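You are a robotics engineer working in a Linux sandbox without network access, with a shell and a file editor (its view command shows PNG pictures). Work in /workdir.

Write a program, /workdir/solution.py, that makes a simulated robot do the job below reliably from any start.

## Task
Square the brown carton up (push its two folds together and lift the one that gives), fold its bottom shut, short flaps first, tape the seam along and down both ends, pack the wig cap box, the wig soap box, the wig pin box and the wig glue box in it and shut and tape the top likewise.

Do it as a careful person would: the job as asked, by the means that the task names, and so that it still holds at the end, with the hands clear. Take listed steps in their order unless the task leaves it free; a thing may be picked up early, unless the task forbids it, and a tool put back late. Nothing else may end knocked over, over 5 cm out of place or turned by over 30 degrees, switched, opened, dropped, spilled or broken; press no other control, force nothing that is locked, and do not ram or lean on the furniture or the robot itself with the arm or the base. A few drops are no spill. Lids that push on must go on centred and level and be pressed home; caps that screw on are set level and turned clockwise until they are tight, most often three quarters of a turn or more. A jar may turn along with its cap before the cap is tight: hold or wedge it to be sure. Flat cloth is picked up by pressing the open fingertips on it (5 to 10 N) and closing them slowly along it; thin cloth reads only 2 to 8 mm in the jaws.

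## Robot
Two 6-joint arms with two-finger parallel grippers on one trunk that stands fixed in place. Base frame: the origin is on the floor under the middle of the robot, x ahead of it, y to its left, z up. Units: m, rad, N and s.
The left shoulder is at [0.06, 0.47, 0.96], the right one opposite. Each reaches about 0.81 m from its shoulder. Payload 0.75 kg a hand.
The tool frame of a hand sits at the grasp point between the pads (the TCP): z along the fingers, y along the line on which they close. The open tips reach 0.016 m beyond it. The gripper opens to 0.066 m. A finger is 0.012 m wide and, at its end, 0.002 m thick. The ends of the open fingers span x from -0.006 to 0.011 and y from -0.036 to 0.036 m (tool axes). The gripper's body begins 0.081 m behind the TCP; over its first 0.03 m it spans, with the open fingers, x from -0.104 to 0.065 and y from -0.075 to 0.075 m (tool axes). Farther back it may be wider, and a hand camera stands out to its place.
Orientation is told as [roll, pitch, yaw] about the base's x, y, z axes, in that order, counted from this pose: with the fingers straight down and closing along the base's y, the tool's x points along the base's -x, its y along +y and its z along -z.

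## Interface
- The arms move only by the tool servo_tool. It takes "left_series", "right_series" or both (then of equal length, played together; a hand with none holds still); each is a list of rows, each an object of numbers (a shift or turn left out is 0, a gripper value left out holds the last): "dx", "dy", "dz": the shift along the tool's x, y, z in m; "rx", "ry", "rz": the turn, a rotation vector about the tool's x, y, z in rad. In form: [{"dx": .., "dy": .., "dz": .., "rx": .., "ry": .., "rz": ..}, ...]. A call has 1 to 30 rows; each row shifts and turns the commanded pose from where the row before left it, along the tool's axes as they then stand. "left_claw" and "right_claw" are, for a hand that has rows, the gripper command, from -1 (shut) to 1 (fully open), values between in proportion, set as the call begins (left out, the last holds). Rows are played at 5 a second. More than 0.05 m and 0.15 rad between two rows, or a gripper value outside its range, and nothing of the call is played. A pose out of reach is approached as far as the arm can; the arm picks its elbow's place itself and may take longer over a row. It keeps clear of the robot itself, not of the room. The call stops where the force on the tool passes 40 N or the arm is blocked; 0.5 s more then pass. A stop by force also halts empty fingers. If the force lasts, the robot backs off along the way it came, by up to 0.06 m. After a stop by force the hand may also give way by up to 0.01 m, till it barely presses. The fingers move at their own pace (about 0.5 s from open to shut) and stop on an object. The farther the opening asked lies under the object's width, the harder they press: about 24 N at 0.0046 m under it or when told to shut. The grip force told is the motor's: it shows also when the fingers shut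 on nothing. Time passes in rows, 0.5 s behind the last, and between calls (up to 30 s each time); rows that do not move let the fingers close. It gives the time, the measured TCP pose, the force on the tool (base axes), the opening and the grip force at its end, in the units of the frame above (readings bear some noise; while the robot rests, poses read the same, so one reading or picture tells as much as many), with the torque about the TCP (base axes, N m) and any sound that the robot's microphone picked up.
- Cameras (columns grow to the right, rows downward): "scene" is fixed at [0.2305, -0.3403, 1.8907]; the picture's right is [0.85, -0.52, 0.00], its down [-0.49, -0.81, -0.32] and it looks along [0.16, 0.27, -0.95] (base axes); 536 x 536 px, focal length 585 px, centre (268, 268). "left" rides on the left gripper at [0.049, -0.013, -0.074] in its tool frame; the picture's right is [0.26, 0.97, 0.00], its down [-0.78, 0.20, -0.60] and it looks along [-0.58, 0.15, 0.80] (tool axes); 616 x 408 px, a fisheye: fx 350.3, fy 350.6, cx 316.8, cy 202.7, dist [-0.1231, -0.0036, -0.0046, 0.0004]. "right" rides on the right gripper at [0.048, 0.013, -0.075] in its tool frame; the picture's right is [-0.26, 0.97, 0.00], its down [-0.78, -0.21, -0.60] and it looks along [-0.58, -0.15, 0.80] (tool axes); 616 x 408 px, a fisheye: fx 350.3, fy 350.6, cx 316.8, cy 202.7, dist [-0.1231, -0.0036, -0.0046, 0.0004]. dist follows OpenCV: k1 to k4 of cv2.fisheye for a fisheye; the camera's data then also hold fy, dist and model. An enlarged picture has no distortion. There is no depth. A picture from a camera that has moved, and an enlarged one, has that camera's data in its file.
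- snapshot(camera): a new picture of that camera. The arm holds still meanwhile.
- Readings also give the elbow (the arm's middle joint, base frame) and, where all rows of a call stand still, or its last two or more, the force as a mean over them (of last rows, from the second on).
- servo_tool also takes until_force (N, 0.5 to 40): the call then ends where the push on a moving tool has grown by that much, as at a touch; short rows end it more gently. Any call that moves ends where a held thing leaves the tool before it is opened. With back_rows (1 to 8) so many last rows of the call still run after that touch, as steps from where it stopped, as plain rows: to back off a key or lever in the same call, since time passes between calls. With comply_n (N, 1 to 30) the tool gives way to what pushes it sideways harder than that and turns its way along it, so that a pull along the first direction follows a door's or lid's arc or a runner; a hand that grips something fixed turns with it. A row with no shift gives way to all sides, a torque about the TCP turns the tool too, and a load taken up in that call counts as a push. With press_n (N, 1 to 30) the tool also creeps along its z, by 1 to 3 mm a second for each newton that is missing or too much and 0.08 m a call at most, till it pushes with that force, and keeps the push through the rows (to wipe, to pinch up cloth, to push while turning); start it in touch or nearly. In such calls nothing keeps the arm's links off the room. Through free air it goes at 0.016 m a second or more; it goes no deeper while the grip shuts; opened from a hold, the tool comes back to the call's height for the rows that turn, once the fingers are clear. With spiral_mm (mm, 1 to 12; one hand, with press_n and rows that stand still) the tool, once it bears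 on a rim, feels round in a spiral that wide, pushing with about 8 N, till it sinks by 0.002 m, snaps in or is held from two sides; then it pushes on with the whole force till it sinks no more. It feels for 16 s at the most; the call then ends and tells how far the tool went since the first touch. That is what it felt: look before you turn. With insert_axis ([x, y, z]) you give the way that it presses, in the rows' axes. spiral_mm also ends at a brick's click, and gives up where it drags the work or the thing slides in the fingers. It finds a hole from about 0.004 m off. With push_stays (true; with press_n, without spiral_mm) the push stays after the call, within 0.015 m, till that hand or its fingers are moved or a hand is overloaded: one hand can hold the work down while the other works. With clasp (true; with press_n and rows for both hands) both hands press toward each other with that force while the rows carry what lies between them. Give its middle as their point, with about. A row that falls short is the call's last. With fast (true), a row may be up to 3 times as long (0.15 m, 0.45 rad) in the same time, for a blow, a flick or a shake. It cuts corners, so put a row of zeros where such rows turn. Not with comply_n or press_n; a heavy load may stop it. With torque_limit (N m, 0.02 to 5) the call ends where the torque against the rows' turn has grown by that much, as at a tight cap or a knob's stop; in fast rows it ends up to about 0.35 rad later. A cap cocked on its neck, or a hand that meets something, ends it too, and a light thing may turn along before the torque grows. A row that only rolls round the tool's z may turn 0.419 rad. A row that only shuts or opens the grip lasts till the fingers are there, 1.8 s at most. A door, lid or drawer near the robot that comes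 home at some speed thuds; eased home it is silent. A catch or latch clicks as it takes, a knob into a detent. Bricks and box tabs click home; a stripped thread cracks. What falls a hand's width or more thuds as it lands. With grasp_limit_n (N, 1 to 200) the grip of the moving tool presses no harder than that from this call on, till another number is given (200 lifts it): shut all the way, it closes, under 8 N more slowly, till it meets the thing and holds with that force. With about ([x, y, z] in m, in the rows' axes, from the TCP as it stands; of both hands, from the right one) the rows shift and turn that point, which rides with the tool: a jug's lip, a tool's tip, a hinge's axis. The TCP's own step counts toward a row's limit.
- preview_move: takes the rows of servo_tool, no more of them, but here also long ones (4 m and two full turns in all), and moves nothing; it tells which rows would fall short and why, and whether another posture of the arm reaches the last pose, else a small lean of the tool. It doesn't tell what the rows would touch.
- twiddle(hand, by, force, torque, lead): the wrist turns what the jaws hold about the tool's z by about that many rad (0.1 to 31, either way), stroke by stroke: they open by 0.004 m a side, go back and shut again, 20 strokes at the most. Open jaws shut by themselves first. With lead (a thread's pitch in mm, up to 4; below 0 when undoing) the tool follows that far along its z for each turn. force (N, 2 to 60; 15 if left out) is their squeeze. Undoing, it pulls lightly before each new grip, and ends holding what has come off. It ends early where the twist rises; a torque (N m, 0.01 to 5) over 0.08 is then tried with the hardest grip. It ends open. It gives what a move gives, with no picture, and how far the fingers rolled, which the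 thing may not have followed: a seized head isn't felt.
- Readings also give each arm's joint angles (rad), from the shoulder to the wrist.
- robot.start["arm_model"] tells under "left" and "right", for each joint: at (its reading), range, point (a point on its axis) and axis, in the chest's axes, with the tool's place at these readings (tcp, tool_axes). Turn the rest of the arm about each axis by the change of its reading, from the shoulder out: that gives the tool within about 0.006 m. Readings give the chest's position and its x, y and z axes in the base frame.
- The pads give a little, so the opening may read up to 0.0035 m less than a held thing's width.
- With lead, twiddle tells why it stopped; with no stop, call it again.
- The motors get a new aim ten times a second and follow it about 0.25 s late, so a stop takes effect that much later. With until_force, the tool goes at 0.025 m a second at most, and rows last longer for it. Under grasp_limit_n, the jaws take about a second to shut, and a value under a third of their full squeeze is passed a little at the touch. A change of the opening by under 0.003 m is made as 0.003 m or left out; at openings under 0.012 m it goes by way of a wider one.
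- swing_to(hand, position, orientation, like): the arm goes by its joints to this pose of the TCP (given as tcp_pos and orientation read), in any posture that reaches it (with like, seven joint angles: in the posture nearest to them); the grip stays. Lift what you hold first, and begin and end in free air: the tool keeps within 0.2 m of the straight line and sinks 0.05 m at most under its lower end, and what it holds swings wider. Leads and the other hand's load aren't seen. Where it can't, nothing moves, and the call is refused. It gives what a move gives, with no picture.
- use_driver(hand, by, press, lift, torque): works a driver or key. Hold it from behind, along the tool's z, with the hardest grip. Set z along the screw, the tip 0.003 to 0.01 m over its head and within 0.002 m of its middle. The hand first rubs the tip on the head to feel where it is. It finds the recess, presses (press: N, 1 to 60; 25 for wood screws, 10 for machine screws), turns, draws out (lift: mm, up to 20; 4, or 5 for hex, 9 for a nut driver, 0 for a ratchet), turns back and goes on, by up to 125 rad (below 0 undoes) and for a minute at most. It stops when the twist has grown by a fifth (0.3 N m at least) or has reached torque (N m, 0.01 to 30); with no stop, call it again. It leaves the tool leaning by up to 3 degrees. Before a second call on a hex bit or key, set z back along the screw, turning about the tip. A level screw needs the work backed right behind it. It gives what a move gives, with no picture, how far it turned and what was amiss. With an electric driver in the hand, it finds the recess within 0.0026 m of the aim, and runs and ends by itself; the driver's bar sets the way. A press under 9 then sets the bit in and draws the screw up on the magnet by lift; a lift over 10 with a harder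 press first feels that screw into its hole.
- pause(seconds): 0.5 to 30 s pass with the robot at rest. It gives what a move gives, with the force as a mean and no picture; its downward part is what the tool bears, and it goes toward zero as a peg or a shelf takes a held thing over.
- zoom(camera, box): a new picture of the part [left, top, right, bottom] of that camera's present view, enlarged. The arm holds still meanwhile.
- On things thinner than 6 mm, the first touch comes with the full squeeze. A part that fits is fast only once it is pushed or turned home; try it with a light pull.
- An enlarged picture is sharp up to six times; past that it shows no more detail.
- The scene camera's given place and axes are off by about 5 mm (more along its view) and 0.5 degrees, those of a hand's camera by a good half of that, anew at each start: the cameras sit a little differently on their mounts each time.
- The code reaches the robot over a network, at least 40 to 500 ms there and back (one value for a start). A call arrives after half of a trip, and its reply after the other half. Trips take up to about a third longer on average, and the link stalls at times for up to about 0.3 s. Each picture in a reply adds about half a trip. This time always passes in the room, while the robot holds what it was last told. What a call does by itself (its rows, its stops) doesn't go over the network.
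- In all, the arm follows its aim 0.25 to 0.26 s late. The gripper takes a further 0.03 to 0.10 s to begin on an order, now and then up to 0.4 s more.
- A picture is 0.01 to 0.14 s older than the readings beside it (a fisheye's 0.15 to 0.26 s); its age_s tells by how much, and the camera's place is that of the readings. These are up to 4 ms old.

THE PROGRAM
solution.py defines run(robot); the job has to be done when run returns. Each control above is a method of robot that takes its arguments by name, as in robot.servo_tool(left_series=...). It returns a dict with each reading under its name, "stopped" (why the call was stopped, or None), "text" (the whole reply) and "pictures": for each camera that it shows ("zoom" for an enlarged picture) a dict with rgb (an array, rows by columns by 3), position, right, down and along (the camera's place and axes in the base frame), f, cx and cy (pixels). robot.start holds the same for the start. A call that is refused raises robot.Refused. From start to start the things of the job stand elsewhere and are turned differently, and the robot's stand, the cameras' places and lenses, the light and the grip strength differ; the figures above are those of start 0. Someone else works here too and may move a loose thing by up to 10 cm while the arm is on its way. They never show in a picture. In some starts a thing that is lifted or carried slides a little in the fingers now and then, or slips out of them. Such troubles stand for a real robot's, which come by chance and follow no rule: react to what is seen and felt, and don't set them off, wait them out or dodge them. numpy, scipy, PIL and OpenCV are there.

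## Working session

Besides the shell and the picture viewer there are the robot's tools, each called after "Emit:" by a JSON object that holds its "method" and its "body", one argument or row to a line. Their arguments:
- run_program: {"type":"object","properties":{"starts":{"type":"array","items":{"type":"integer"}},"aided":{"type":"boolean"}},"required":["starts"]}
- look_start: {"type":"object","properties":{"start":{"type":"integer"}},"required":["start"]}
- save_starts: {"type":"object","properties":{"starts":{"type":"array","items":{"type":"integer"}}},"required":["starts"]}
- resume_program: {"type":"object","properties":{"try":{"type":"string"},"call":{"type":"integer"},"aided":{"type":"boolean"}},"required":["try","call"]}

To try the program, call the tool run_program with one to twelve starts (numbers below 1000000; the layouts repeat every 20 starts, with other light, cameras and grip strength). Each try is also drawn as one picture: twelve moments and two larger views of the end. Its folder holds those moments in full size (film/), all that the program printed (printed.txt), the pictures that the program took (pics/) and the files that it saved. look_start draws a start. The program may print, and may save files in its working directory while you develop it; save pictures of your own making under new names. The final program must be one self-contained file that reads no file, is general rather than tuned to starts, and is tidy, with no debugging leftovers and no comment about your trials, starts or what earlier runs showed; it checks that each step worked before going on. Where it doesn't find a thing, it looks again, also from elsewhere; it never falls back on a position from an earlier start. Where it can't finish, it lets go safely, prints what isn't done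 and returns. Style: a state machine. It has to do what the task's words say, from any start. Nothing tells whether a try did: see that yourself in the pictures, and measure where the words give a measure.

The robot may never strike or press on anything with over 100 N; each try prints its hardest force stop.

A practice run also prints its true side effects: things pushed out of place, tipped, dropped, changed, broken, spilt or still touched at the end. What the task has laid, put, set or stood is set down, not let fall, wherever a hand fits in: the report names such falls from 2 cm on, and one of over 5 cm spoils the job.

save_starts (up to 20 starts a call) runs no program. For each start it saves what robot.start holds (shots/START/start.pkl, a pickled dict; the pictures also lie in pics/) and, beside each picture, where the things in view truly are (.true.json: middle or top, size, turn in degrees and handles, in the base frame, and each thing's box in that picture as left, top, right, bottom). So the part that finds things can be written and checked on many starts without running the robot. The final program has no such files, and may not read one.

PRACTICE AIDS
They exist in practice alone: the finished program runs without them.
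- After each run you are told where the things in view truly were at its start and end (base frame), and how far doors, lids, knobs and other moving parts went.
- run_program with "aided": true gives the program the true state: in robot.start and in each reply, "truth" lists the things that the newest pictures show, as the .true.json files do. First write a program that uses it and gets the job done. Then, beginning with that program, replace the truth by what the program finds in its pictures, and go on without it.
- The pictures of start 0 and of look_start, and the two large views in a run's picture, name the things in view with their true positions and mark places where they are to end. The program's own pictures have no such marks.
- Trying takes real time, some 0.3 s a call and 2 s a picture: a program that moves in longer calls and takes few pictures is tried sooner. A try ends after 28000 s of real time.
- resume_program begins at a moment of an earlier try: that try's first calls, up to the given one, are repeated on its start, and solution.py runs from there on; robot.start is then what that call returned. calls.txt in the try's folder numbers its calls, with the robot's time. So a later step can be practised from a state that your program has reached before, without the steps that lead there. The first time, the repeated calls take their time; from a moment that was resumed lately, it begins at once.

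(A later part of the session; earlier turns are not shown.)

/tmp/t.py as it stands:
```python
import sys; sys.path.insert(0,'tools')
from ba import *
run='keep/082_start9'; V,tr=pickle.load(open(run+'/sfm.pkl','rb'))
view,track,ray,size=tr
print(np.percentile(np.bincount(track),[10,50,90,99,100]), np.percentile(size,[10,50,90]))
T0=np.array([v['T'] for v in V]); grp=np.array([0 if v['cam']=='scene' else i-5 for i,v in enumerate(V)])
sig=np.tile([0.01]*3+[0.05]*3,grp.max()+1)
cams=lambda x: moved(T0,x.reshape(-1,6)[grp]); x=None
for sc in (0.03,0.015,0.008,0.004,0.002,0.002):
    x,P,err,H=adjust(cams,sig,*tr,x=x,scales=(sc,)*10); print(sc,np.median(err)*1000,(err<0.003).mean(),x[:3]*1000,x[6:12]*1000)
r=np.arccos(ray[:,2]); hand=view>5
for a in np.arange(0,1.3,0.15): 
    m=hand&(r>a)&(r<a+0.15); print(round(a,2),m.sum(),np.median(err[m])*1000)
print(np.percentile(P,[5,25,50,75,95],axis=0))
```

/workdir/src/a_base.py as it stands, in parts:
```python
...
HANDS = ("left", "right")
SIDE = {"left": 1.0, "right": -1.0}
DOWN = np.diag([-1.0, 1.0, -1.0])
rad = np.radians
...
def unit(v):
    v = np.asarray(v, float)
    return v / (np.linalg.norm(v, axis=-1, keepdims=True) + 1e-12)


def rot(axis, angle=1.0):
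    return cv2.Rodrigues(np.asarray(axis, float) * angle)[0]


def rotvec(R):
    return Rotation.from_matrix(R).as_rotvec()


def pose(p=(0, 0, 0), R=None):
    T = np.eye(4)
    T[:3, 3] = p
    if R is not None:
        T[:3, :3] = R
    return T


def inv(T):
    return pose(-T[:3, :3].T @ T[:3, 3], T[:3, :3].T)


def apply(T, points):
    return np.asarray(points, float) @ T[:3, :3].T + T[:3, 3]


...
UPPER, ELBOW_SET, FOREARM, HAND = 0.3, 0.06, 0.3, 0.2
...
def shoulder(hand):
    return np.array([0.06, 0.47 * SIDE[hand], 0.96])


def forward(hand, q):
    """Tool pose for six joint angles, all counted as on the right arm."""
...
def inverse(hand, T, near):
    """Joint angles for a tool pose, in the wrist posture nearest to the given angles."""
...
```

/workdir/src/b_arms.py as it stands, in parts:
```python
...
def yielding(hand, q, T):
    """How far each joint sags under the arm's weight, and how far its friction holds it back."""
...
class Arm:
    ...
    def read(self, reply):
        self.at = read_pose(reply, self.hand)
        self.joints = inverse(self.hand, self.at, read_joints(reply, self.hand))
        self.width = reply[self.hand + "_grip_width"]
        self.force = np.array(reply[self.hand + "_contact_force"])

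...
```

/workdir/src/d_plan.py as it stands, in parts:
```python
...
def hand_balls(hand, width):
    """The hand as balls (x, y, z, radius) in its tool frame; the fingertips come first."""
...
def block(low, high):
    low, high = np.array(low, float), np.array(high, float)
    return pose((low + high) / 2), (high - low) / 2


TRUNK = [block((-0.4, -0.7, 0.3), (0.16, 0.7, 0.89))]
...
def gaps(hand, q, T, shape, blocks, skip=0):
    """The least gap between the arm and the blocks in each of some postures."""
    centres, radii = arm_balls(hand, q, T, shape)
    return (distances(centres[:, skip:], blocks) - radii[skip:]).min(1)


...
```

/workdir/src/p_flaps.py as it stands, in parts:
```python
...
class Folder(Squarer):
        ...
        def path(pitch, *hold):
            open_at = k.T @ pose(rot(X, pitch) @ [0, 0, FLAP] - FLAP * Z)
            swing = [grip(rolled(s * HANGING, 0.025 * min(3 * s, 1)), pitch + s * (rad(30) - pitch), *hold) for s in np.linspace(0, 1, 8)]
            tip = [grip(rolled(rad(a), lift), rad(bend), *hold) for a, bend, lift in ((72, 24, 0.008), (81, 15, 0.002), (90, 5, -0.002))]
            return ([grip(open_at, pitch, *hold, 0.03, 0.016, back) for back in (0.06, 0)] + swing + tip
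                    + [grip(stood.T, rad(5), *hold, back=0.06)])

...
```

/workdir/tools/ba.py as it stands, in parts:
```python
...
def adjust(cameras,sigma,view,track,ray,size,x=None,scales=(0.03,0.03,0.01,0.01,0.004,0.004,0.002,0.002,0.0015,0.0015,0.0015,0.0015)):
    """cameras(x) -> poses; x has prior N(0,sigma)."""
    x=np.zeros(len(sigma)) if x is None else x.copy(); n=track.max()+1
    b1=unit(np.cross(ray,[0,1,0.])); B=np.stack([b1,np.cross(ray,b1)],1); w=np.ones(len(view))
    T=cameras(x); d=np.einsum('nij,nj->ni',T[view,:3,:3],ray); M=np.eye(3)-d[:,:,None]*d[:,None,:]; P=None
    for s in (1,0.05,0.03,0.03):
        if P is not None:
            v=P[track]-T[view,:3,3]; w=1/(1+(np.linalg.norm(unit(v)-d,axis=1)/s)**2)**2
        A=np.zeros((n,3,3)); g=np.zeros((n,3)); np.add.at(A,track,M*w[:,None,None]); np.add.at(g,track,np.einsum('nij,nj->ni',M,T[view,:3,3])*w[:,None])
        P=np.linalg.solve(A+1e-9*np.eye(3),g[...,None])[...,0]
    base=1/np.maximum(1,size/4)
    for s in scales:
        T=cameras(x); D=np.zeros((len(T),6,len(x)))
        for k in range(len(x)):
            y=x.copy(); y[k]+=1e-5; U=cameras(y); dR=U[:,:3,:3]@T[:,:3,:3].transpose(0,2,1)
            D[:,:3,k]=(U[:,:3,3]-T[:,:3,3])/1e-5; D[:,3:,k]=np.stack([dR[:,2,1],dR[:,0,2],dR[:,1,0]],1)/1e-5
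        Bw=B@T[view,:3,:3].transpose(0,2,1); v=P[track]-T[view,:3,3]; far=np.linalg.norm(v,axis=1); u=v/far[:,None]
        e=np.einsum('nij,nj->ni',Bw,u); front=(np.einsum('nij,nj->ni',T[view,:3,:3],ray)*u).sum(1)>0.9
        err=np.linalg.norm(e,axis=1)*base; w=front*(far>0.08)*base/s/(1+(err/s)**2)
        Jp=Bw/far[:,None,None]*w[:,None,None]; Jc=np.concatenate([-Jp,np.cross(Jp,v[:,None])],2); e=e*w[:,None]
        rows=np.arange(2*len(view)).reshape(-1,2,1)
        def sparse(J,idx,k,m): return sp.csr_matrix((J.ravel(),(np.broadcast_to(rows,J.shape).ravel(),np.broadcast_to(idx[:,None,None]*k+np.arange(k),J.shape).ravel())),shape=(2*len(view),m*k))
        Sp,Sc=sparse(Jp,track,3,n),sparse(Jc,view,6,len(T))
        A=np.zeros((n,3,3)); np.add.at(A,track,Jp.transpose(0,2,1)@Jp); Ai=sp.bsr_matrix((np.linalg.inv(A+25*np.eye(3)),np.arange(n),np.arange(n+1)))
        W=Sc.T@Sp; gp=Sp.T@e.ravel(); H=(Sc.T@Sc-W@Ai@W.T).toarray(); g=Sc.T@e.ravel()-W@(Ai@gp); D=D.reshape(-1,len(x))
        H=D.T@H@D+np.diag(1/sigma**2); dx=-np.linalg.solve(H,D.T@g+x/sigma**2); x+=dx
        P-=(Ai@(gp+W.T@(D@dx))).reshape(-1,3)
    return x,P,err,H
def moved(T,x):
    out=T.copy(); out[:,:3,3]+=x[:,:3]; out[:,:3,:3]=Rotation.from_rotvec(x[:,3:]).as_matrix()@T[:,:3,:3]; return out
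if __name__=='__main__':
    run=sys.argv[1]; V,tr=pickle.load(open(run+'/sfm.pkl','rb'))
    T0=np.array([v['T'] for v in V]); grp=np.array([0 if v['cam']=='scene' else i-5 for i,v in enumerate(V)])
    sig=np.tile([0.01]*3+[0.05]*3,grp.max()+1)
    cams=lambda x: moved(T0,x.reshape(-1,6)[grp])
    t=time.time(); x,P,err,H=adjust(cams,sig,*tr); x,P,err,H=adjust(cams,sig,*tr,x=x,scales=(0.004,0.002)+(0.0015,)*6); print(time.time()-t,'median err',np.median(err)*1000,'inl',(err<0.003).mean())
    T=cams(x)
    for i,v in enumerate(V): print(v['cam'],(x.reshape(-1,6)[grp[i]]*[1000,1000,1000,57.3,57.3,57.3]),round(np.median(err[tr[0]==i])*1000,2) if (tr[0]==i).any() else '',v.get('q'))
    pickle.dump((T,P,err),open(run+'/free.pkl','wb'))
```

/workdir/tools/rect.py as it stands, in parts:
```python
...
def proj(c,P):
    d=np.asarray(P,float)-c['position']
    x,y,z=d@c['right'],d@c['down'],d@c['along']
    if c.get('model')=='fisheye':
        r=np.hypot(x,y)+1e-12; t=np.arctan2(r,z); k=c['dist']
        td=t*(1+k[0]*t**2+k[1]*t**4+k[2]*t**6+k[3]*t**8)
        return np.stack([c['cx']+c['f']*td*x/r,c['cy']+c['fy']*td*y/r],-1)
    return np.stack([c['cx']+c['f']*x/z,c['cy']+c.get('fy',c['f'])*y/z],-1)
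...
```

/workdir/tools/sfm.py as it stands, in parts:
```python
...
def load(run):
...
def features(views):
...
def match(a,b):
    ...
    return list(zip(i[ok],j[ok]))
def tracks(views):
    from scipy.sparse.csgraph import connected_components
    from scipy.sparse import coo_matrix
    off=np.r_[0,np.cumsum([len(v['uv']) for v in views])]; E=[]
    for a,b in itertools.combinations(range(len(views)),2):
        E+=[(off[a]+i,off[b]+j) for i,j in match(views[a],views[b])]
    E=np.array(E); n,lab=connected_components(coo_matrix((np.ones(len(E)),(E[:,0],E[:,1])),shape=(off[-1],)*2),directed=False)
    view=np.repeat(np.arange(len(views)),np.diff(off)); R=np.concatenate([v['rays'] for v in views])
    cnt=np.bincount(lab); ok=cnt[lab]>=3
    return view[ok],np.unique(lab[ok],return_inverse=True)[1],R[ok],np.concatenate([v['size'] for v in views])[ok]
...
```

```bash
cd /workdir; cat >> /tmp/t.py <<'E'
out=[]
for i in (6,10,12,33):
    v=V[i]; im=cv2.resize(v['rgb'],None,fx=1.5,fy=1.5); m=view==i; T=cams(x)[i]
    c=dict(v,position=np.zeros(3),right=X,down=Y,along=Z)
    a=rect.proj(c,ray[m])*1.5; b=rect.proj(c,apply(inv(T),P[track[m]]))*1.5; L=np.bincount(track)[track[m]]
    for p,q,l in zip(a,b,L):
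        if l<60: cv2.line(im,tuple(p.astype(int)),tuple((p+(q-p)*3).astype(int)),(0,0,255),1)
        cv2.circle(im,tuple(p.astype(int)),2,(0,255,0) if l<60 else (255,0,0),-1)
    out.append(im)
cv2.imwrite('/tmp/m.png',np.vstack([np.hstack(out[:2]),np.hstack(out[2:])])[...,::-1])
E
python3 /tmp/t.py >/dev/null 2>&1
```

```text
(no output)
```

View /tmp/m.png

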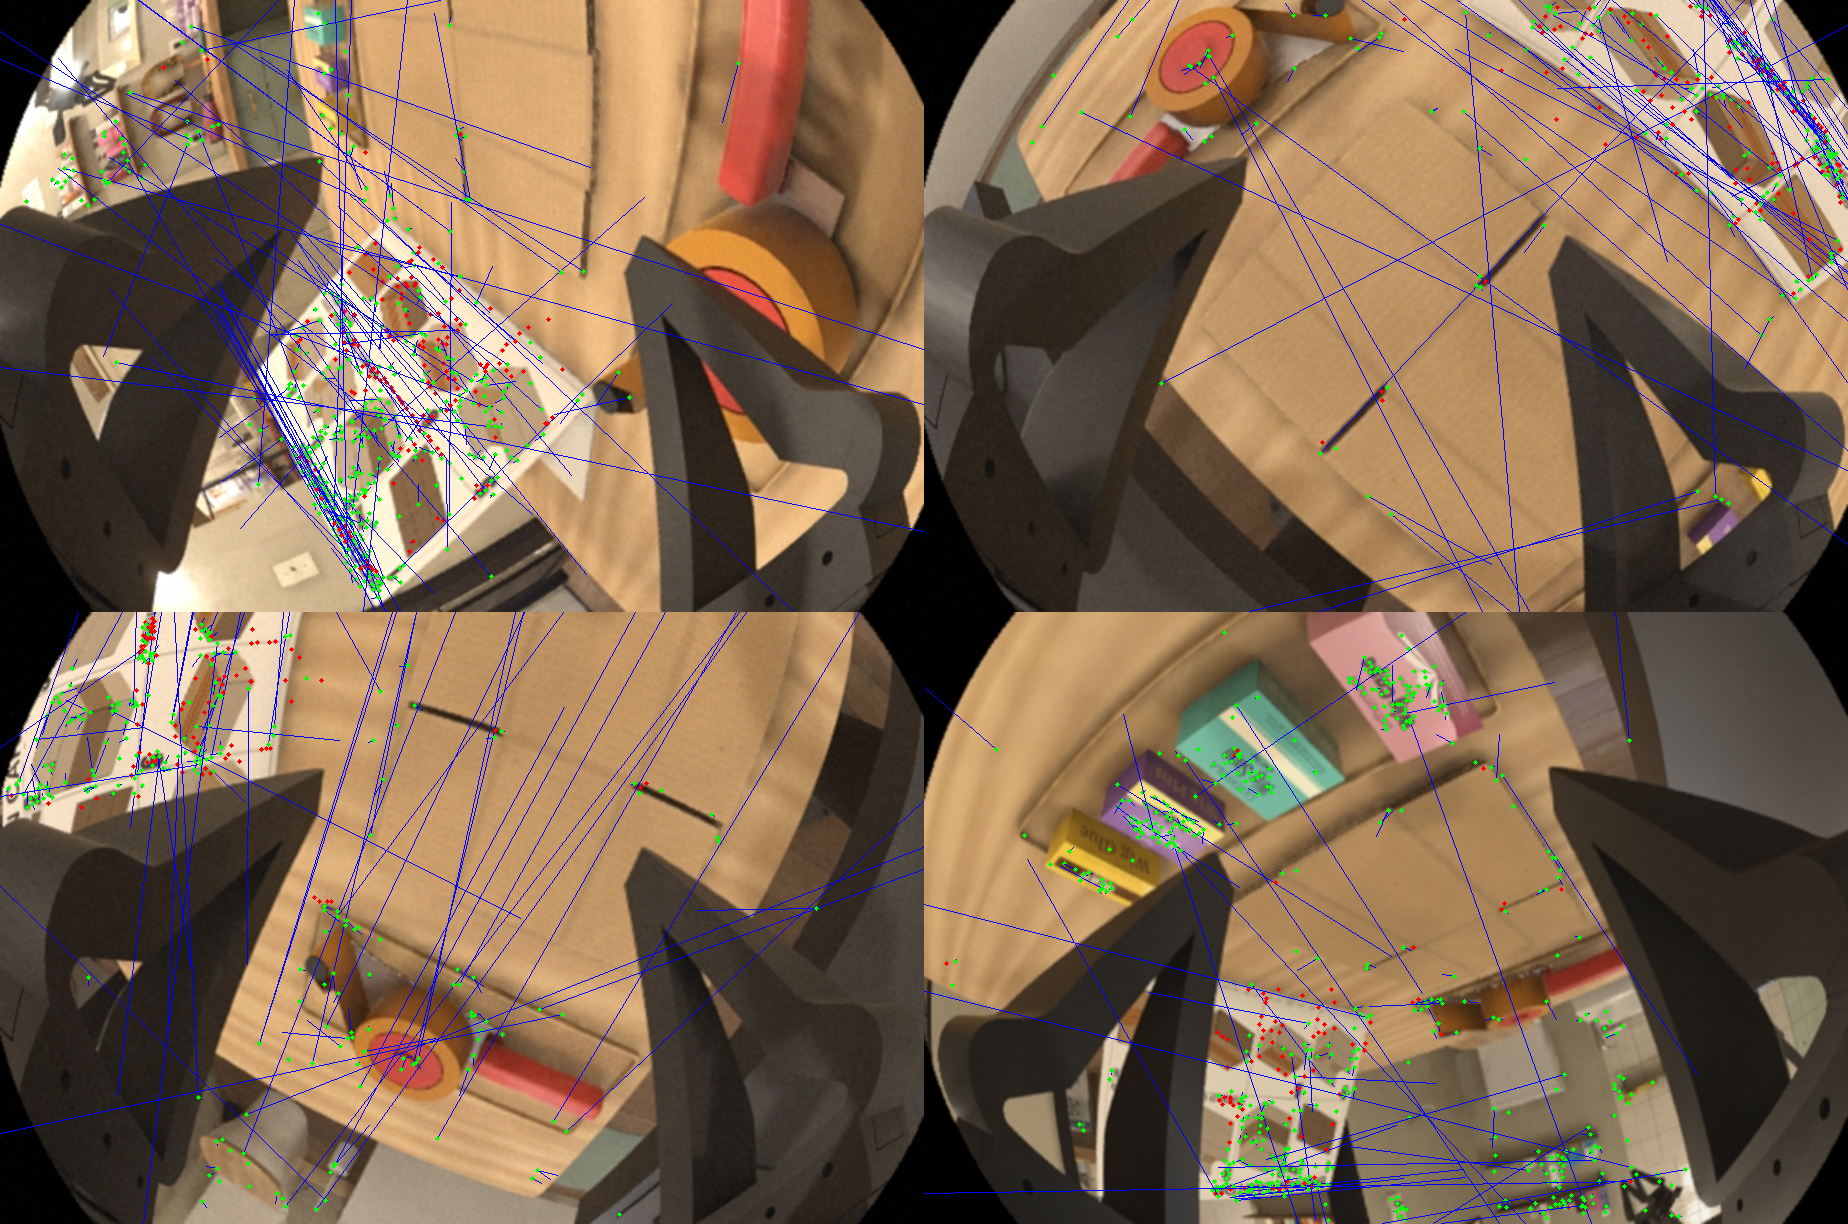

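```bash
cd /workdir; python3 - <<'E'
s=open('tools/sfm.py').read()
a=s.index('def tracks'); 
s=s[:a]+'''def pairs(views):
    off=np.r_[0,np.cumsum([len(v['uv']) for v in views])]; E=[]
    for a,b in itertools.combinations(range(len(views)),2):
        E+=[(off[a]+i,off[b]+j) for i,j in match(views[a],views[b])]
    return np.array(E)
def tracks(views,E,T=None,tol=0.003,least=3):
    view=np.repeat(np.arange(len(views)),[len(v['uv']) for v in views]); R=np.concatenate([v['rays'] for v in views])
    if T is not None:
        W=np.einsum('nij,nj->ni',T[view,:3,:3],R); A,B=W[E[:,0]],W[E[:,1]]; e=unit(T[view[E[:,1]],:3,3]-T[view[E[:,0]],:3,3])
        err=np.abs((np.cross(A,B)*e).sum(1))/np.sqrt((np.cross(A,e)**2+np.cross(B,e)**2).sum(1)); E=E[err<tol]
    lab=list(range(len(view))); mem={i:{view[i]:i} for i in np.unique(E)}
    d=np.linalg.norm(np.array([v['T'][:3,3] for v in views])[view[E]].transpose(1,0,2)[0]-np.array([v['T'][:3,3] for v in views])[view[E[:,1]]],axis=1)
    for i,j in E[np.argsort(d)]:
        a,b=lab[i],lab[j]
        if a!=b and mem[a].keys().isdisjoint(mem[b]):
            for k in mem[b].values(): lab[k]=a
            mem[a].update(mem.pop(b))
    lab=np.array(lab); ok=np.bincount(lab)[lab]>=least
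    return view[ok],np.unique(lab[ok],return_inverse=True)[1],R[ok],np.concatenate([v['size'] for v in views])[ok]
if __name__=='__main__':
    run=sys.argv[1]; V=load(run); t=time.time(); m=features(V)
    E=pairs(V); print('pairs',time.time()-t,len(E))
    for v in V: v.pop('d')
    pickle.dump((V,E),open(run+'/sfm.pkl','wb'))
'''
open('tools/sfm.py','w').write(s)
s=open('tools/ba.py').read()
a=s.index("if __name__")
s=s[:a]+'''if __name__=='__main__':
    run=sys.argv[1]; V,E=pickle.load(open(run+'/sfm.pkl','rb'))
    T0=np.array([v['T'] for v in V]); grp=np.array([0 if v['cam']=='scene' else i-5 for i,v in enumerate(V)])
    sig=np.tile([0.01]*3+[0.05]*3,grp.max()+1)
    cams=lambda x: moved(T0,x.reshape(-1,6)[grp])
    view=np.repeat(np.arange(len(V)),[len(v['uv']) for v in V]); R=np.concatenate([v['rays'] for v in V]); S=np.concatenate([v['size'] for v in V])
    F=E[::3].ravel(); tr=view[F],np.arange(len(F))//2,R[F],S[F]
    x,P,err,H=adjust(cams,sig,*tr); print('pairs median err',np.median(err)*1000,'inl',(err<0.003).mean())
    for tol in (0.005,0.002):
        tr=tracks(V,E,cams(x),tol)
        x,P,err,H=adjust(cams,sig,*tr,x=x,scales=(0.004,0.004,0.002,0.002)+(0.0012,)*8); print('median err',np.median(err)*1000,'inl',(err<0.003).mean(),len(err))
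    T=cams(x)
    for i,v in enumerate(V): print(v['cam'],(x.reshape(-1,6)[grp[i]]*[1000,1000,1000,57.3,57.3,57.3]),round(np.median(err[tr[0]==i])*1000,2) if (tr[0]==i).any() else '',v.get('q'))
    pickle.dump((T,P,err,tr),open(run+'/free.pkl','wb'))
'''
open('tools/ba.py','w').write(s)
E
export OMP_NUM_THREADS=1; for s in 9 4; do (python3 tools/sfm.py keep/082_start$s; python3 tools/ba.py keep/082_start$s) > /tmp/a$s.txt 2>&1 & done; wait; head -16 /tmp/a9.txt; tail -8 /tmp/a9.txt; head -16 /tmp/a4.txt
```

```text
pairs 34.218894958496094 105831
pairs median err 0.31383574572878176 inl 0.9290472545851405
median err 0.9014838289947993 inl 0.8052361226180613 30175
median err 0.8244532714952774 inl 0.8475714285714285 28000
scene [ 11.81 -61.49 -29.64   0.49  -0.22  -0.82] 0.55 None
scene [ 11.81 -61.49 -29.64   0.49  -0.22  -0.82] 0.45 None
scene [ 11.81 -61.49 -29.64   0.49  -0.22  -0.82] 0.41 None
scene [ 11.81 -61.49 -29.64   0.49  -0.22  -0.82] 0.37 None
scene [ 11.81 -61.49 -29.64   0.49  -0.22  -0.82] 0.33 None
scene [ 11.81 -61.49 -29.64   0.49  -0.22  -0.82]  None
left [ 11.81 -43.56  18.63  -1.14   1.51   3.37] 1.07 [ 0.42  0.08  2.31 -0.9   1.37  1.28]
left [ 11.64 -22.87  -6.91  -2.01   2.12   1.76] 0.93 [-1.58 -0.34  2.02 -2.22 -1.7  -2.65]
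left [  2.63 -25.96   9.41  -2.69   0.44   3.14] 0.99 [-1.11 -0.02  2.47 -1.87 -1.1   2.82]
left [10.85  3.13 -1.68 -2.63  2.47  1.47] 0.77 [-1.52  0.4   1.48  1.27  1.48  2.4 ]
left [ -7.37 -12.96  -2.86  -2.27   1.04   1.9 ] 1.35 [-1.01  0.6   0.9   0.71  1.83  1.86]
left [  1.77 -34.07   7.1   -2.64   1.97   1.77] 0.72 [ 0.29 -0.16  2.12  1.96 -1.31  2.13]
right [ 1.08 32.07 -5.83 -3.52 -2.38 -0.35] 0.88 [ 0.34 -1.33  2.77 -2.44 -0.41 -0.4 ]
right [-2.38 29.39  5.13 -0.52 -2.12  2.9 ] 0.82 [ 0.09 -0.14  2.54  1.08  1.07 -1.14]
right [-8.   33.48  0.57 -2.1  -1.87  1.2 ] 0.75 [ 0.48  0.06  2.77 -0.3  -1.42 -2.92]
right [ 2.16  8.73 -5.81 -1.6  -1.83  1.37] 0.69 [ 1.47  0.34  1.29  2.16 -1.52  2.49]
right [ 2.06 33.3   5.35 -2.34 -1.76  2.59] 0.97 [ 0.74 -0.64  2.58 -0.41  0.66 -0.53]
right [ 3.02  7.46  8.13 -0.62 -3.04  2.93] 0.79 [ 1.16  0.37  1.7   2.89 -0.54 -2.53]
right [-10.94   9.33  -6.23  -1.84  -0.95   1.28] 0.63 [ 1.1   0.45  1.12  2.25 -1.61  2.03]
right [-8.77 29.49  5.7  -1.88 -1.92  3.02] 0.66 [ 0.35 -0.12  2.26 -2.53 -0.56  1.52]
pairs 42.195679664611816 82509
pairs median err 0.3193401400471209 inl 0.8857579173181107
median err 0.8334736449047471 inl 0.8295887941196866 28842
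median err 0.7629524327145515 inl 0.8767660910518054 26754
scene [  9.51 -69.64 -16.42   0.44   0.51  -0.64] 0.7 None
scene [  9.51 -69.64 -16.42   0.44   0.51  -0.64] 0.59 None
scene [  9.51 -69.64 -16.42   0.44   0.51  -0.64] 0.57 None
scene [  9.51 -69.64 -16.42   0.44   0.51  -0.64] 0.48 None
scene [  9.51 -69.64 -16.42   0.44   0.51  -0.64]  None
scene [  9.51 -69.64 -16.42   0.44   0.51  -0.64]  None
left [  6.83 -40.02  16.46  -0.46   1.24   0.72] 0.78 [ 0.43 -0.01  2.39 -0.94  1.26  1.28]
left [-3.38 -5.53  0.87 -0.53  1.9   0.55] 0.67 [-0.96  0.17  1.68 -2.74 -0.64  0.21]
left [  1.93 -22.73  10.34  -0.45   1.01   0.68] 0.79 [-1.14  0.12  2.4  -1.92 -1.25  2.76]
left [ 8.28  4.59 -0.   -0.31  1.66  0.28] 0.74 [-1.53  0.44  1.47  1.33  1.53  2.39]
left [-8.41 -8.64 -4.17 -0.24  1.36  0.3 ] 1.0 [-1.06  0.63  0.95  0.9   1.84  1.79]
left [  0.03 -33.64   0.87  -0.76   1.07   0.56] 0.66 [ 0.25 -0.24  2.17  1.99 -1.17  2.22]
```

```bash
cd /workdir; sed -i 's|Jp=Bw/far\[:,None,None\]\*w\[:,None,None\]|Jp=(Bw-e[:,:,None]*u[:,None])/far[:,None,None]*w[:,None,None]|' tools/ba.py; export OMP_NUM_THREADS=1; for s in 9 4; do (python3 tools/ba.py keep/082_start$s) > /tmp/a$s.txt 2>&1 & done; wait; head -14 /tmp/a9.txt; tail -4 /tmp/a9.txt; head -14 /tmp/a4.txt; tail -4 /tmp/a4.txt
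cat > tools/model.py <<'E'
import sys; sys.path.insert(0,'tools')
from ba import *
def gravity(hand,q,T):
    return yielding(hand,q,T)[0]
def lastdir(past):
    d=np.zeros(6); pos=past[0].copy(); b=0.01
    for q in past[1:]:
        d=np.clip(d+(q-pos)/b,-1,1); pos=q
    return d
def fit(run,terms,verbose=False):
    V,E=pickle.load(open(run+'/sfm.pkl','rb')); T,P,err,tr=pickle.load(open(run+'/free.pkl','rb'))
    idx=[i for i,v in enumerate(V) if v['cam'] in HANDS]
    for i in idx:
        v=V[i]; v['g']=gravity(v['cam'],v['q'],v['tool']); v['dir']=lastdir(v['past']); v['mount']=inv(forward(v['cam'],v['q']))@v['T']
    K=dict(off=(0,6,0.03),mount=(6,12,[0.003]*3+[0.006]*3),grav=(12,18,3),lash=(18,24,0.01),base=(24,30,[0.003]*3+[0.01]*3),gain=(30,36,0.01),link=(36,40,0.003))
    sig=np.full(40,1e-7)
    for k in terms: a,b,s=K[k]; sig[a:b]=s
    sig=np.r_[sig,sig,[0.02]*3,[0.05]*3,0.02]
    def res(y):
        x=y*sig; G=pose(x[80:83],rot(x[83:86])); out=[]
        for i in idx:
            v=V[i]; p=x[:40] if v['cam']=='left' else x[40:80]; q=v['q']+p[:6]+p[12:18]*v['g']+p[18:24]*v['dir']+p[30:36]*(v['q']-[0,0,1.8,0,0,0])
            S=shoulder(v['cam']); M=pose(S+p[24:27],rot(p[27:30]))@pose(-S)@forward(v['cam'],q)@pose(p[6:9],rot(p[9:12]))@v['mount']
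            F=G@pose((T[i,:3,3]-[0.4,0.1,0.9])*(1+x[86]),T[i,:3,:3]); F[:3,3]+=[0.4,0.1,0.9]
            out.append(np.r_[(M[:3,3]-F[:3,3])*1000,rotvec(M[:3,:3]@F[:3,:3].T)*573])
        return np.array(out)
    s=least_squares(lambda y:np.r_[res(y).ravel(),y],np.zeros(87)); r=res(s.x); x=s.x*sig
    print(run[-6:],terms,'rms mm',np.sqrt((r[:,:3]**2).sum(1).mean()).round(2),'deg',(np.sqrt((r[:,3:]**2).sum(1).mean())/10).round(3))
    if verbose:
        for h,p in(('L',x[:40]),('R',x[40:80])):
            for k in terms:
                a,b,_=K[k]; print('  ',h,k,p[a:b]*(1 if k=='grav' else 100 if k=='gain' else [1000]*3+[57.3]*3 if k in('mount','base') else 57.3))
        print('   gauge',x[80:83]*1000,x[83:86]*57.3,x[86]*100)
    return r,V,idx
if __name__=='__main__':
  for run in sys.argv[1:]:
    for terms in (['off'],['off','mount'],['off','mount','grav'],['off','mount','lash'],['off','mount','grav','lash']): fit(run,terms,len(terms)==4)
    fit(run,['off','mount','grav','lash','base','gain'],True)
E
python3 tools/model.py keep/082_start9 keep/082_start4
```

```text
pairs median err 0.314325004595514 inl 0.9288488250134649
median err 0.9000035216943583 inl 0.8048958471540401 30148
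median err 0.8204131094442785 inl 0.8478004502733802 27983
scene [  5.9  -17.04   6.42   0.46  -0.21  -0.74] 0.57 None
scene [  5.9  -17.04   6.42   0.46  -0.21  -0.74] 0.42 None
scene [  5.9  -17.04   6.42   0.46  -0.21  -0.74] 0.41 None
scene [  5.9  -17.04   6.42   0.46  -0.21  -0.74] 0.34 None
scene [  5.9  -17.04   6.42   0.46  -0.21  -0.74] 0.32 None
scene [  5.9  -17.04   6.42   0.46  -0.21  -0.74]  None
left [11.13 -4.85  7.72 -1.18  1.54  3.46] 1.05 [ 0.42  0.08  2.31 -0.9   1.37  1.28]
left [ 0.92  0.01 -0.93 -2.05  2.13  1.84] 0.97 [-1.58 -0.34  2.02 -2.22 -1.7  -2.65]
left [-0.41  0.99 -0.99 -2.74  0.46  3.22] 0.99 [-1.11 -0.02  2.47 -1.87 -1.1   2.82]
left [ 5.08  1.72 -0.56 -2.68  2.47  1.52] 0.75 [-1.52  0.4   1.48  1.27  1.48  2.4 ]
left [ 2.79 -3.6  -0.31 -2.33  0.94  1.97] 1.35 [-1.01  0.6   0.9   0.71  1.83  1.86]
right [-2.81  1.95 -1.42 -2.42 -1.76  2.61] 0.99 [ 0.74 -0.64  2.58 -0.41  0.66 -0.53]
right [-1.59  4.23 -4.22 -0.7  -3.02  2.98] 0.78 [ 1.16  0.37  1.7   2.89 -0.54 -2.53]
right [-4.98 -0.68 -1.75 -1.9  -0.97  1.31] 0.62 [ 1.1   0.45  1.12  2.25 -1.61  2.03]
right [-3.83  0.66 -4.28 -1.97 -1.92  3.03] 0.66 [ 0.35 -0.12  2.26 -2.53 -0.56  1.52]
pairs median err 0.31949173281874643 inl 0.8867578082391012
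median err 0.8346292524438365 inl 0.8291913625177637 28851
median err 0.766228988272433 inl 0.8767512235215004 26767
scene [13.26 -8.08  5.49  0.44  0.52 -0.56] 0.71 None
scene [13.26 -8.08  5.49  0.44  0.52 -0.56] 0.6 None
scene [13.26 -8.08  5.49  0.44  0.52 -0.56] 0.61 None
scene [13.26 -8.08  5.49  0.44  0.52 -0.56] 0.51 None
scene [13.26 -8.08  5.49  0.44  0.52 -0.56]  None
scene [13.26 -8.08  5.49  0.44  0.52 -0.56]  None
left [ 4.61 -3.01  6.57 -0.48  1.26  0.8 ] 0.82 [ 0.43 -0.01  2.39 -0.94  1.26  1.28]
left [ 2.47 -1.16  0.86 -0.58  1.88  0.58] 0.66 [-0.96  0.17  1.68 -2.74 -0.64  0.21]
left [-1.9   2.52  0.03 -0.48  1.02  0.74] 0.78 [-1.14  0.12  2.4  -1.92 -1.25  2.76]
left [ 1.75  2.89  1.02 -0.35  1.64  0.31] 0.74 [-1.53  0.44  1.47  1.33  1.53  2.39]
left [ 0.48 -0.42 -1.36 -0.29  1.34  0.34] 1.01 [-1.06  0.63  0.95  0.9   1.84  1.79]
right [-5.97 -1.01 -1.08  0.53 -1.85  4.52] 0.86 [ 0.09 -0.17  2.57  1.12  1.03 -1.23]
right [-0.52  9.63  2.2  -2.   -0.91  3.5 ] 0.73 [ 1.48  0.31  1.36  2.09 -1.46  2.57]
right [-3.36  0.92  1.95 -4.19 -0.47  2.6 ] 0.94 [ 0.78 -0.67  2.63 -0.55  0.62 -0.39]
right [ 0.58  6.1   2.73  0.32 -3.    4.25] 0.85 [ 1.16  0.36  1.73  2.81 -0.48 -2.5 ]
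start9 ['off'] rms mm 2.95 deg 0.224
start9 ['off', 'mount'] rms mm 1.09 deg 0.114
start9 ['off', 'mount', 'grav'] rms mm 1.1 deg 0.105
start9 ['off', 'mount', 'lash'] rms mm 1.1 deg 0.109
start9 ['off', 'mount', 'grav', 'lash'] rms mm 1.1 deg 0.101
   L off [ 0.95 -0.09  0.13 -2.51 -0.16 -2.9 ]
   L mount [ 0.47 -0.26 -2.18  0.02 -0.17 -0.12]
   L grav [-0.   -0.04 -0.17  0.22  0.13  0.  ]
   L lash [-0.01 -0.01 -0.03  0.03  0.01 -0.  ]
   R off [ 0.89  0.53 -0.7  -2.24  0.2  -2.39]
   R mount [-3.6   2.35  4.76 -0.14 -0.23 -0.1 ]
   R grav [ 0.    0.12 -0.26 -0.13  0.07  0.  ]
   R lash [ 0.   -0.01  0.    0.    0.01  0.02]
   gauge [ 0.05  6.84 -1.2 ] [-0.39 -0.05  1.2 ] -0.012826033696058219
start9 ['off', 'mount', 'grav', 'lash', 'base', 'gain'] rms mm 0.87 deg 0.089
   L off [ 0.65  0.25 -0.07 -2.46 -0.17 -2.86]
   L mount [-0.12 -0.04 -1.42 -0.   -0.17 -0.11]
   L grav [ 0.   -0.46  0.33 -0.   -0.02  0.  ]
   L lash [ 0.   -0.01 -0.03  0.06 -0.    0.  ]
   L base [ 0.36 -1.    0.45 -0.07  0.17  0.07]
   L gain [-0.09  0.62 -0.15 -0.04 -0.02 -0.01]
   R off [ 0.7   0.48 -0.41 -2.13  0.21 -2.25]
   R mount [-3.1   2.44  3.79 -0.23 -0.23 -0.09]
   R grav [-0.   -0.06 -0.29  0.02 -0.1   0.  ]
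   R lash [ 0.   -0.01 -0.01  0.    0.02  0.03]
   R base [-0.35  0.89 -0.42 -0.17 -0.17  0.08]
   R gain [-0.02  0.13 -0.13 -0.02 -0.07 -0.  ]
   gauge [-0.34  4.81 -1.04] [-0.46 -0.02  0.95] -0.25122021849928433
start4 ['off'] rms mm 2.98 deg 0.116
start4 ['off', 'mount'] rms mm 0.95 deg 0.086
start4 ['off', 'mount', 'grav'] rms mm 0.95 deg 0.083
start4 ['off', 'mount', 'lash'] rms mm 0.94 deg 0.085
start4 ['off', 'mount', 'grav', 'lash'] rms mm 0.93 deg 0.083
   L off [ 0.25 -0.08  0.28 -1.09  0.16 -0.91]
   L mount [ 0.55 -2.06 -1.2   0.02 -0.   -0.04]
   L grav [-0.   -0.05 -0.25  0.04  0.04  0.  ]
   L lash [ 0.01 -0.01 -0.02  0.02  0.   -0.  ]
   R off [ 0.42  0.35 -0.67 -1.66  1.79 -3.85]
   R mount [-3.45  1.13 -0.79  0.1   0.   -0.15]
   R grav [-0.    0.04  0.14 -0.07  0.21 -0.  ]
   R lash [ 0.   -0.01  0.   -0.01  0.   -0.  ]
   gauge [1.76 1.61 0.93] [-0.54 -0.75  0.7 ] 0.1909599601417231
start4 ['off', 'mount', 'grav', 'lash', 'base', 'gain'] rms mm 0.89 deg 0.079
   L off [ 0.16  0.19  0.12 -1.09  0.16 -0.92]
   L mount [ 0.36 -2.   -0.93  0.02 -0.01 -0.04]
   L grav [ 0.   -0.38  0.17 -0.06  0.01 -0.  ]
   L lash [ 0.01 -0.01 -0.02  0.02 -0.01 -0.  ]
   L base [ 0.13 -0.29  0.17  0.01  0.05  0.02]
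   L gain [-0.    0.57 -0.01 -0.02  0.03 -0.  ]
   R off [ 0.37  0.06 -0.52 -1.63  1.8  -3.81]
   R mount [-3.22  1.2  -1.32  0.07 -0.01 -0.15]
   R grav [-0.    0.25 -0.13 -0.17  0.1   0.  ]
   R lash [ 0.01 -0.02 -0.02 -0.    0.01  0.  ]
   R base [-0.16  0.27 -0.19 -0.1  -0.01  0.04]
   R gain [-0.05 -0.31  0.08 -0.   -0.02 -0.01]
   gauge [1.54 0.98 1.06] [-0.56 -0.75  0.63] 0.11288343328357876
```

```bash
cd /workdir
cat > tools/sub.py <<'E'
import sys; sys.path.insert(0,'tools')
from ba import *
SIG=np.tile(np.r_[rad([0.8,0.6,0.8,2.5,2.5,3]),[0.003]*3,[0.004]*3],2)
def setup(run):
    V,E=pickle.load(open(run+'/sfm.pkl','rb'))
    for v in V:
        if v['cam'] in HANDS: v['mount']=inv(forward(v['cam'],v['q']))@v['T']
    view=np.repeat(np.arange(len(V)),[len(v['uv']) for v in V]); R=np.concatenate([v['rays'] for v in V]); S=np.concatenate([v['size'] for v in V])
    return V,E,view,R,S
def cams(V,x,use):
    T=np.tile(np.eye(4),(len(V),1,1))
    for i in use:
        v=V[i]; p=x[:12] if v['cam']=='left' else x[12:]
        T[i]=forward(v['cam'],v['q']+p[:6])@pose(p[6:9],rot(p[9:12]))@v['mount']
    return T
def epi(V,E,view,R,S,use,most=60):
    m=np.isin(view[E],use).all(1); F=E[m]
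    key=view[F[:,0]]*100+view[F[:,1]]; rng=np.random.default_rng(0); F=np.concatenate([rng.permutation(F[key==k])[:most] for k in np.unique(key)])
    a,b=view[F.T]; ra,rb=R[F[:,0]],R[F[:,1]]
    def errors(x):
        T=cams(V,x,use); A,B=np.einsum('nij,nj->ni',T[a,:3,:3],ra),np.einsum('nij,nj->ni',T[b,:3,:3],rb); e=unit(T[b,:3,3]-T[a,:3,3])
        return (np.cross(A,B)*e).sum(1)/np.sqrt((np.cross(A,e)**2+np.cross(B,e)**2).sum(1)+1e-4)
    y=np.zeros(24)
    for s in (0.03,0.008,0.002,0.001):
        def f(y):
            e=errors(y*SIG)/s; return np.r_[np.sign(e)*np.sqrt(np.log1p(e*e))*0.5,y]
        r=least_squares(f,y,max_nfev=12); y=r.x
    return y*SIG,np.linalg.inv(r.jac.T@r.jac)*np.outer(SIG,SIG)
def tips(V,x):
    return np.array([forward(v['cam'],v['q']+(x[:6] if v['cam']=='left' else x[12:18]))[:3,3] for v in V if v['cam'] in HANDS])
def show(x): return ' | '.join(str((p*np.r_[[57.3]*6,[1000]*3,[57.3]*3]).round(2)) for p in (x[:12],x[12:]))
if __name__=='__main__':
  for run in sys.argv[1:]:
    V,E,view,R,S=D=setup(run); use=[i for i,v in enumerate(V) if v['cam'] in HANDS]
    T,P,err,tr=pickle.load(open(run+'/free.pkl','rb')); m=np.isin(tr[0],use); tr=[t[m] for t in tr]
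    xf,P,err,H=adjust(lambda x:cams(V,x,use),SIG,*tr); print('full BA',show(xf),np.median(err))
    t=time.time(); x,C=epi(*D,use,15); d=np.linalg.norm(tips(V,x)-tips(V,xf),axis=1)*1000; print('all pairs',show(x),d.mean(),d.max(),time.time()-t)
    pickle.dump(xf,open(run+'/cal.pkl','wb'))
    rng=np.random.default_rng(0)
    for n in (5,7,9):
        out=[]
        for _ in range(6):
            u=list(rng.permutation(use[:26])[:n])+list(rng.permutation(use[26:])[:n]); x,C=epi(*D,u); d=np.linalg.norm(tips(V,x)-tips(V,xf),axis=1)*1000; out.append(d.mean())
        print(n,np.array(out))
E
export OMP_NUM_THREADS=1; for s in 9 4; do (python3 tools/sub.py keep/082_start$s) > /tmp/a$s.txt 2>&1 & done; wait; cat /tmp/a9.txt /tmp/a4.txt
```

```text
full BA [ 0.8  -0.04 -0.07 -2.45 -0.16 -3.    0.04 -0.42 -1.47 -0.02 -0.15 -0.02] | [ 0.79  0.58 -0.71 -2.16  0.19 -2.42 -2.68  1.97  3.99 -0.22 -0.27 -0.01] 0.0011485356542577521
all pairs [ 0.8  -0.07 -0.06 -2.44 -0.16 -2.95 -0.03 -0.26 -1.44 -0.02 -0.12 -0.02] | [ 0.78  0.61 -0.76 -2.16  0.2  -2.38 -2.74  2.3   3.75 -0.21 -0.25 -0.01] 0.21810880427594417 0.33843982475980683 5.780350685119629
5 [1.64 1.44 1.02 0.84 1.2  2.52]
7 [0.23 0.25 0.34 0.32 0.65 0.56]
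9 [0.31 0.68 0.38 0.19 0.39 0.5 ]
full BA [ 0.16 -0.1   0.14 -1.08  0.15 -0.97  0.92 -2.07 -0.9   0.07 -0.05 -0.01] | [ 0.37  0.4  -0.61 -1.65  1.8  -4.01 -2.6   0.85 -1.37  0.07 -0.05 -0.02] 0.0011199337166138926
all pairs [ 0.16 -0.13  0.15 -1.07  0.15 -0.96  0.76 -2.07 -0.98  0.06 -0.02 -0.01] | [ 0.37  0.33 -0.55 -1.63  1.8  -4.02 -2.81  0.95 -1.47  0.09 -0.03 -0.02] 0.26377405375939866 0.4388656810976728 5.196199893951416
5 [0.79 0.51 0.53 0.52 0.74 1.44]
7 [0.51 0.59 0.62 0.25 0.49 0.26]
9 [0.29 0.32 0.56 0.81 0.46 0.48]
```

```bash
cd /workdir; cat > /tmp/design.py <<'E'
import sys,glob; sys.path.insert(0,'tools')
import numpy as np
for f in ('a_base','b_arms','c_carton','d_plan'): exec(open('src/%s.py'%f).read())
np.set_printoptions(precision=2,suppress=True,linewidth=200)
import cv2,rect,json
mask={h:m>0 for h,m in zip(HANDS,np.hsplit(cv2.imread('/tmp/mask.png',0),2))}
def mount(h):
    s=SIDE[h]; R=np.column_stack([[0.26*s,0.97,0],[-0.78,0.205*s,-0.6],[-0.58,0.15*s,0.8]]); U,_,V=np.linalg.svd(R); return pose([0.049,-0.013*s,-0.074],U@V)
cam=dict(position=np.zeros(3),right=X,down=Y,along=Z,f=350.3,fy=350.6,cx=316.8,cy=202.7,dist=[-0.1231,-0.0036,-0.0046,0.0004],model='fisheye')
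rng=np.random.default_rng(0)
def scene(c):
    a,b=rng.uniform(-0.2,0.2,40),rng.uniform(0.02,0.28,40)
    return np.r_[np.c_[c[0]+0.24+b*0.5,c[1]-0.05+a,0.74+b*0.866],np.c_[c[0]+rng.uniform(-0.12,0.12,8),np.full(8,c[1]-0.38),np.full(8,0.77)]]
S=[scene(c) for c in((0.35,0.065),(0.5,0.265),(0.5,0.065),(0.35,0.265))]
def vis(h,q,P):
    C=forward(h,q)@mount(h); L=apply(inv(C),P); uv=rect.proj(cam,L).astype(int); ok=(L[:,2]>0.45*np.linalg.norm(L,axis=1))&(uv[:,0]>=0)&(uv[:,0]<616)&(uv[:,1]>=0)&(uv[:,1]<408)
    ok[ok]=mask[h][uv[ok,1],uv[ok,0]]; return ok
safe=TRUNK+[block((0.52,-0.4,0.7),(1,0.55,0.9)),block((0.6,-0.4,0.7),(1,0.55,1.01)),block((0,-1,0.7),(1,1,0.83))]
pool=[]
while len(pool)<250:
    q=np.round(rng.uniform([-0.3,-0.6,1.0,-2.6,-1.6,-2.6],[1.4,0.6,2.6,2.6,1.9,2.6]),1)
    qs={'right':q,'left':q*[-1,1,1,-1,1,-1]}; T=forward('right',q)
    if abs(q[4])<0.5 or T[1,3]>-0.03 or T[2,3]>1.15: continue
    v=min(vis(h,qs[h],P)[:40].mean() for h in HANDS for P in S)
    if v<0.35: continue
    if gaps('right',q[None],T[None],hand_balls('right',0.066),safe).min()<0.06 or gaps('left',qs['left'][None],forward('left',qs['left'])[None],hand_balls('left',0.066),safe).min()<0.06: continue
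    pool.append(q)
pool=np.array(pool)
SIG=np.tile(np.r_[rad([0.8,0.6,0.8,2.5,2.5,3]),[0.003]*3,[0.004]*3],2)
def jac(h,q,P):
    def f(p,P): 
        C=forward(h,q+p[:6])@pose(p[6:9],rot(p[9:12]))@mount(h); return unit(apply(inv(C),P))
    d=f(np.zeros(12),P); Jx=np.zeros((len(P),3,24)); o=0 if h=='left' else 12
    for k in range(12): Jx[:,:,o+k]=(f(np.eye(12)[k]*1e-5,P)-d)/1e-5
    Jp=np.stack([(f(np.zeros(12),P+1e-5*e)-d)/1e-5 for e in np.eye(3)],-1); w=vis(h,q,P)[:,None,None]/0.0015
    return Jx*w,Jp*w
def info(q):
    out=[]
    for P in S:
        A=B=C=0
        for h,qq in(('right',q),('left',q*[-1,1,1,-1,1,-1])):
            Jx,Jp=jac(h,qq,P); A=A+np.einsum('nij,nik->jk',Jx,Jx); B=B+np.einsum('nij,nik->njk',Jx,Jp); C=C+np.einsum('nij,nik->njk',Jp,Jp)
        out.append((A,B,C))
    return out
I=[info(q) for q in pool]
work=[]
for h in HANDS:
    for p in((0.35,0.1,0.85),(0.45,0.3*SIDE[h],0.76)):
        q=inverse(h,pose(p,DOWN),np.array([0,0,1.5,0,1.5,0])); J=np.zeros((3,24)); o=0 if h=='left' else 12
        for k in range(6): J[:,o+k]=(forward(h,q+np.eye(6)[k]*1e-5)[:3,3]-forward(h,q)[:3,3])/1e-5
        work.append(J)
work=np.concatenate(work); q0=np.array([0.3,-0.1,1.7,0,1.5,0])
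def score(u):
    e=[]
    for s in range(4):
        A,B,C=(sum(I[i][s][k] for i in u) for k in range(3)); H=A-np.einsum('nik,nkl,njl->ij',B,np.linalg.inv(C+np.eye(3)),B,optimize=True)+np.diag(1/SIG**2)
        e.append(np.sqrt(np.trace(work@np.linalg.solve(H,work.T))/4)*1000)
    path=np.abs(np.diff(np.r_[[q0],pool[u],[q0]],axis=0)).max(1).sum()
    return max(e)+0.03*path,max(e),path
best=None
for rep in range(3):
    u=list(rng.permutation(250)[:7]); s=score(u)
    for it in range(2500):
        v=list(u); i=rng.integers(7)
        if it%3: v[i]=rng.integers(250)
        else: v.insert(rng.integers(7),v.pop(i))
        if len(set(v))==7:
            t=score(v)
            if t<s: u,s=v,t
    print(s); 
    for q in pool[u]: print(q.tolist(),forward('right',q)[:3,3],(forward('right',q)@mount('right'))[:3,2])
E
timeout 560 python3 /tmp/design.py
```

```text
(np.float64(0.6295601056186191), np.float64(0.353560105618619), np.float64(9.200000000000001))
[0.4, -0.4, 2.2, -0.4, 0.9, -0.4] [ 0.38 -0.4   1.02] [ 0.81  0.32 -0.48]
[1.3, -0.3, 2.5, 1.1, -0.6, -0.5] [ 0.26 -0.14  1.03] [0.9  0.37 0.25]
[1.1, 0.2, 1.5, 1.9, -1.2, 0.8] [ 0.43 -0.12  1.13] [ 0.53 -0.36 -0.76]
[0.6, -0.4, 2.5, 2.1, 0.7, -0.9] [ 0.3  -0.17  1.09] [ 0.85  0.52 -0.13]
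[-0.2, -0.5, 2.4, 1.0, 0.9, -1.8] [ 0.36 -0.4   1.03] [ 0.7   0.72 -0.  ]
[-0.1, 0.2, 1.9, 1.5, 1.3, -0.7] [ 0.49 -0.32  1.05] [ 0.8   0.57 -0.19]
[0.7, -0.1, 1.8, 0.7, 0.6, -0.4] [ 0.38 -0.11  1.12] [ 0.74  0.67 -0.05]
(np.float64(0.5897823075308521), np.float64(0.35878230753085216), np.float64(7.7))
[0.5, 0.3, 1.2, -0.2, 1.4, -0.5] [ 0.51 -0.27  1.06] [ 0.66  0.37 -0.65]
[0.6, -0.2, 1.8, -0.4, 0.6, -1.8] [ 0.47 -0.25  1.15] [ 0.32  0.68 -0.66]
[1.3, -0.5, 2.6, 1.1, -0.5, -0.7] [ 0.23 -0.16  1.05] [0.81 0.5  0.31]
[1.3, 0.2, 2.1, 1.6, -0.8, -1.3] [ 0.32 -0.08  0.95] [0.93 0.35 0.14]
[-0.1, -0.2, 2.1, 0.1, 0.6, -1.9] [ 0.46 -0.5   1.01] [ 0.53  0.59 -0.61]
[-0.0, -0.3, 2.5, 0.8, 1.1, -1.1] [ 0.27 -0.34  0.93] [ 0.55  0.69 -0.46]
[-0.1, -0.2, 2.2, 1.1, 1.2, -0.9] [ 0.38 -0.33  1.03] [ 0.76  0.6  -0.25]
(np.float64(0.5772481872256688), np.float64(0.3732481872256688), np.float64(6.8))
[0.3, -0.5, 2.4, 0.1, 0.6, -0.7] [ 0.36 -0.37  1.  ] [ 0.8   0.52 -0.29]
[-0.2, -0.4, 2.5, 0.4, 1.1, -1.1] [ 0.26 -0.44  0.92] [ 0.57  0.52 -0.64]
[-0.2, 0.3, 1.1, 0.3, 1.3, -1.8] [ 0.59 -0.52  1.11] [ 0.47  0.72 -0.51]
[1.2, -0.1, 2.2, -1.1, 1.4, -1.0] [ 0.32 -0.28  1.02] [ 0.48 -0.03 -0.88]
[0.8, -0.2, 2.0, -0.9, 0.8, -0.4] [ 0.42 -0.26  1.08] [ 0.69  0.61 -0.39]
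[1.2, -0.2, 2.2, -0.7, 0.8, 0.3] [ 0.27 -0.17  0.98] [ 0.67  0.66 -0.35]
[0.8, 0.1, 1.8, 0.1, 1.0, 0.2] [ 0.34 -0.16  0.96] [ 0.65  0.35 -0.67]
```

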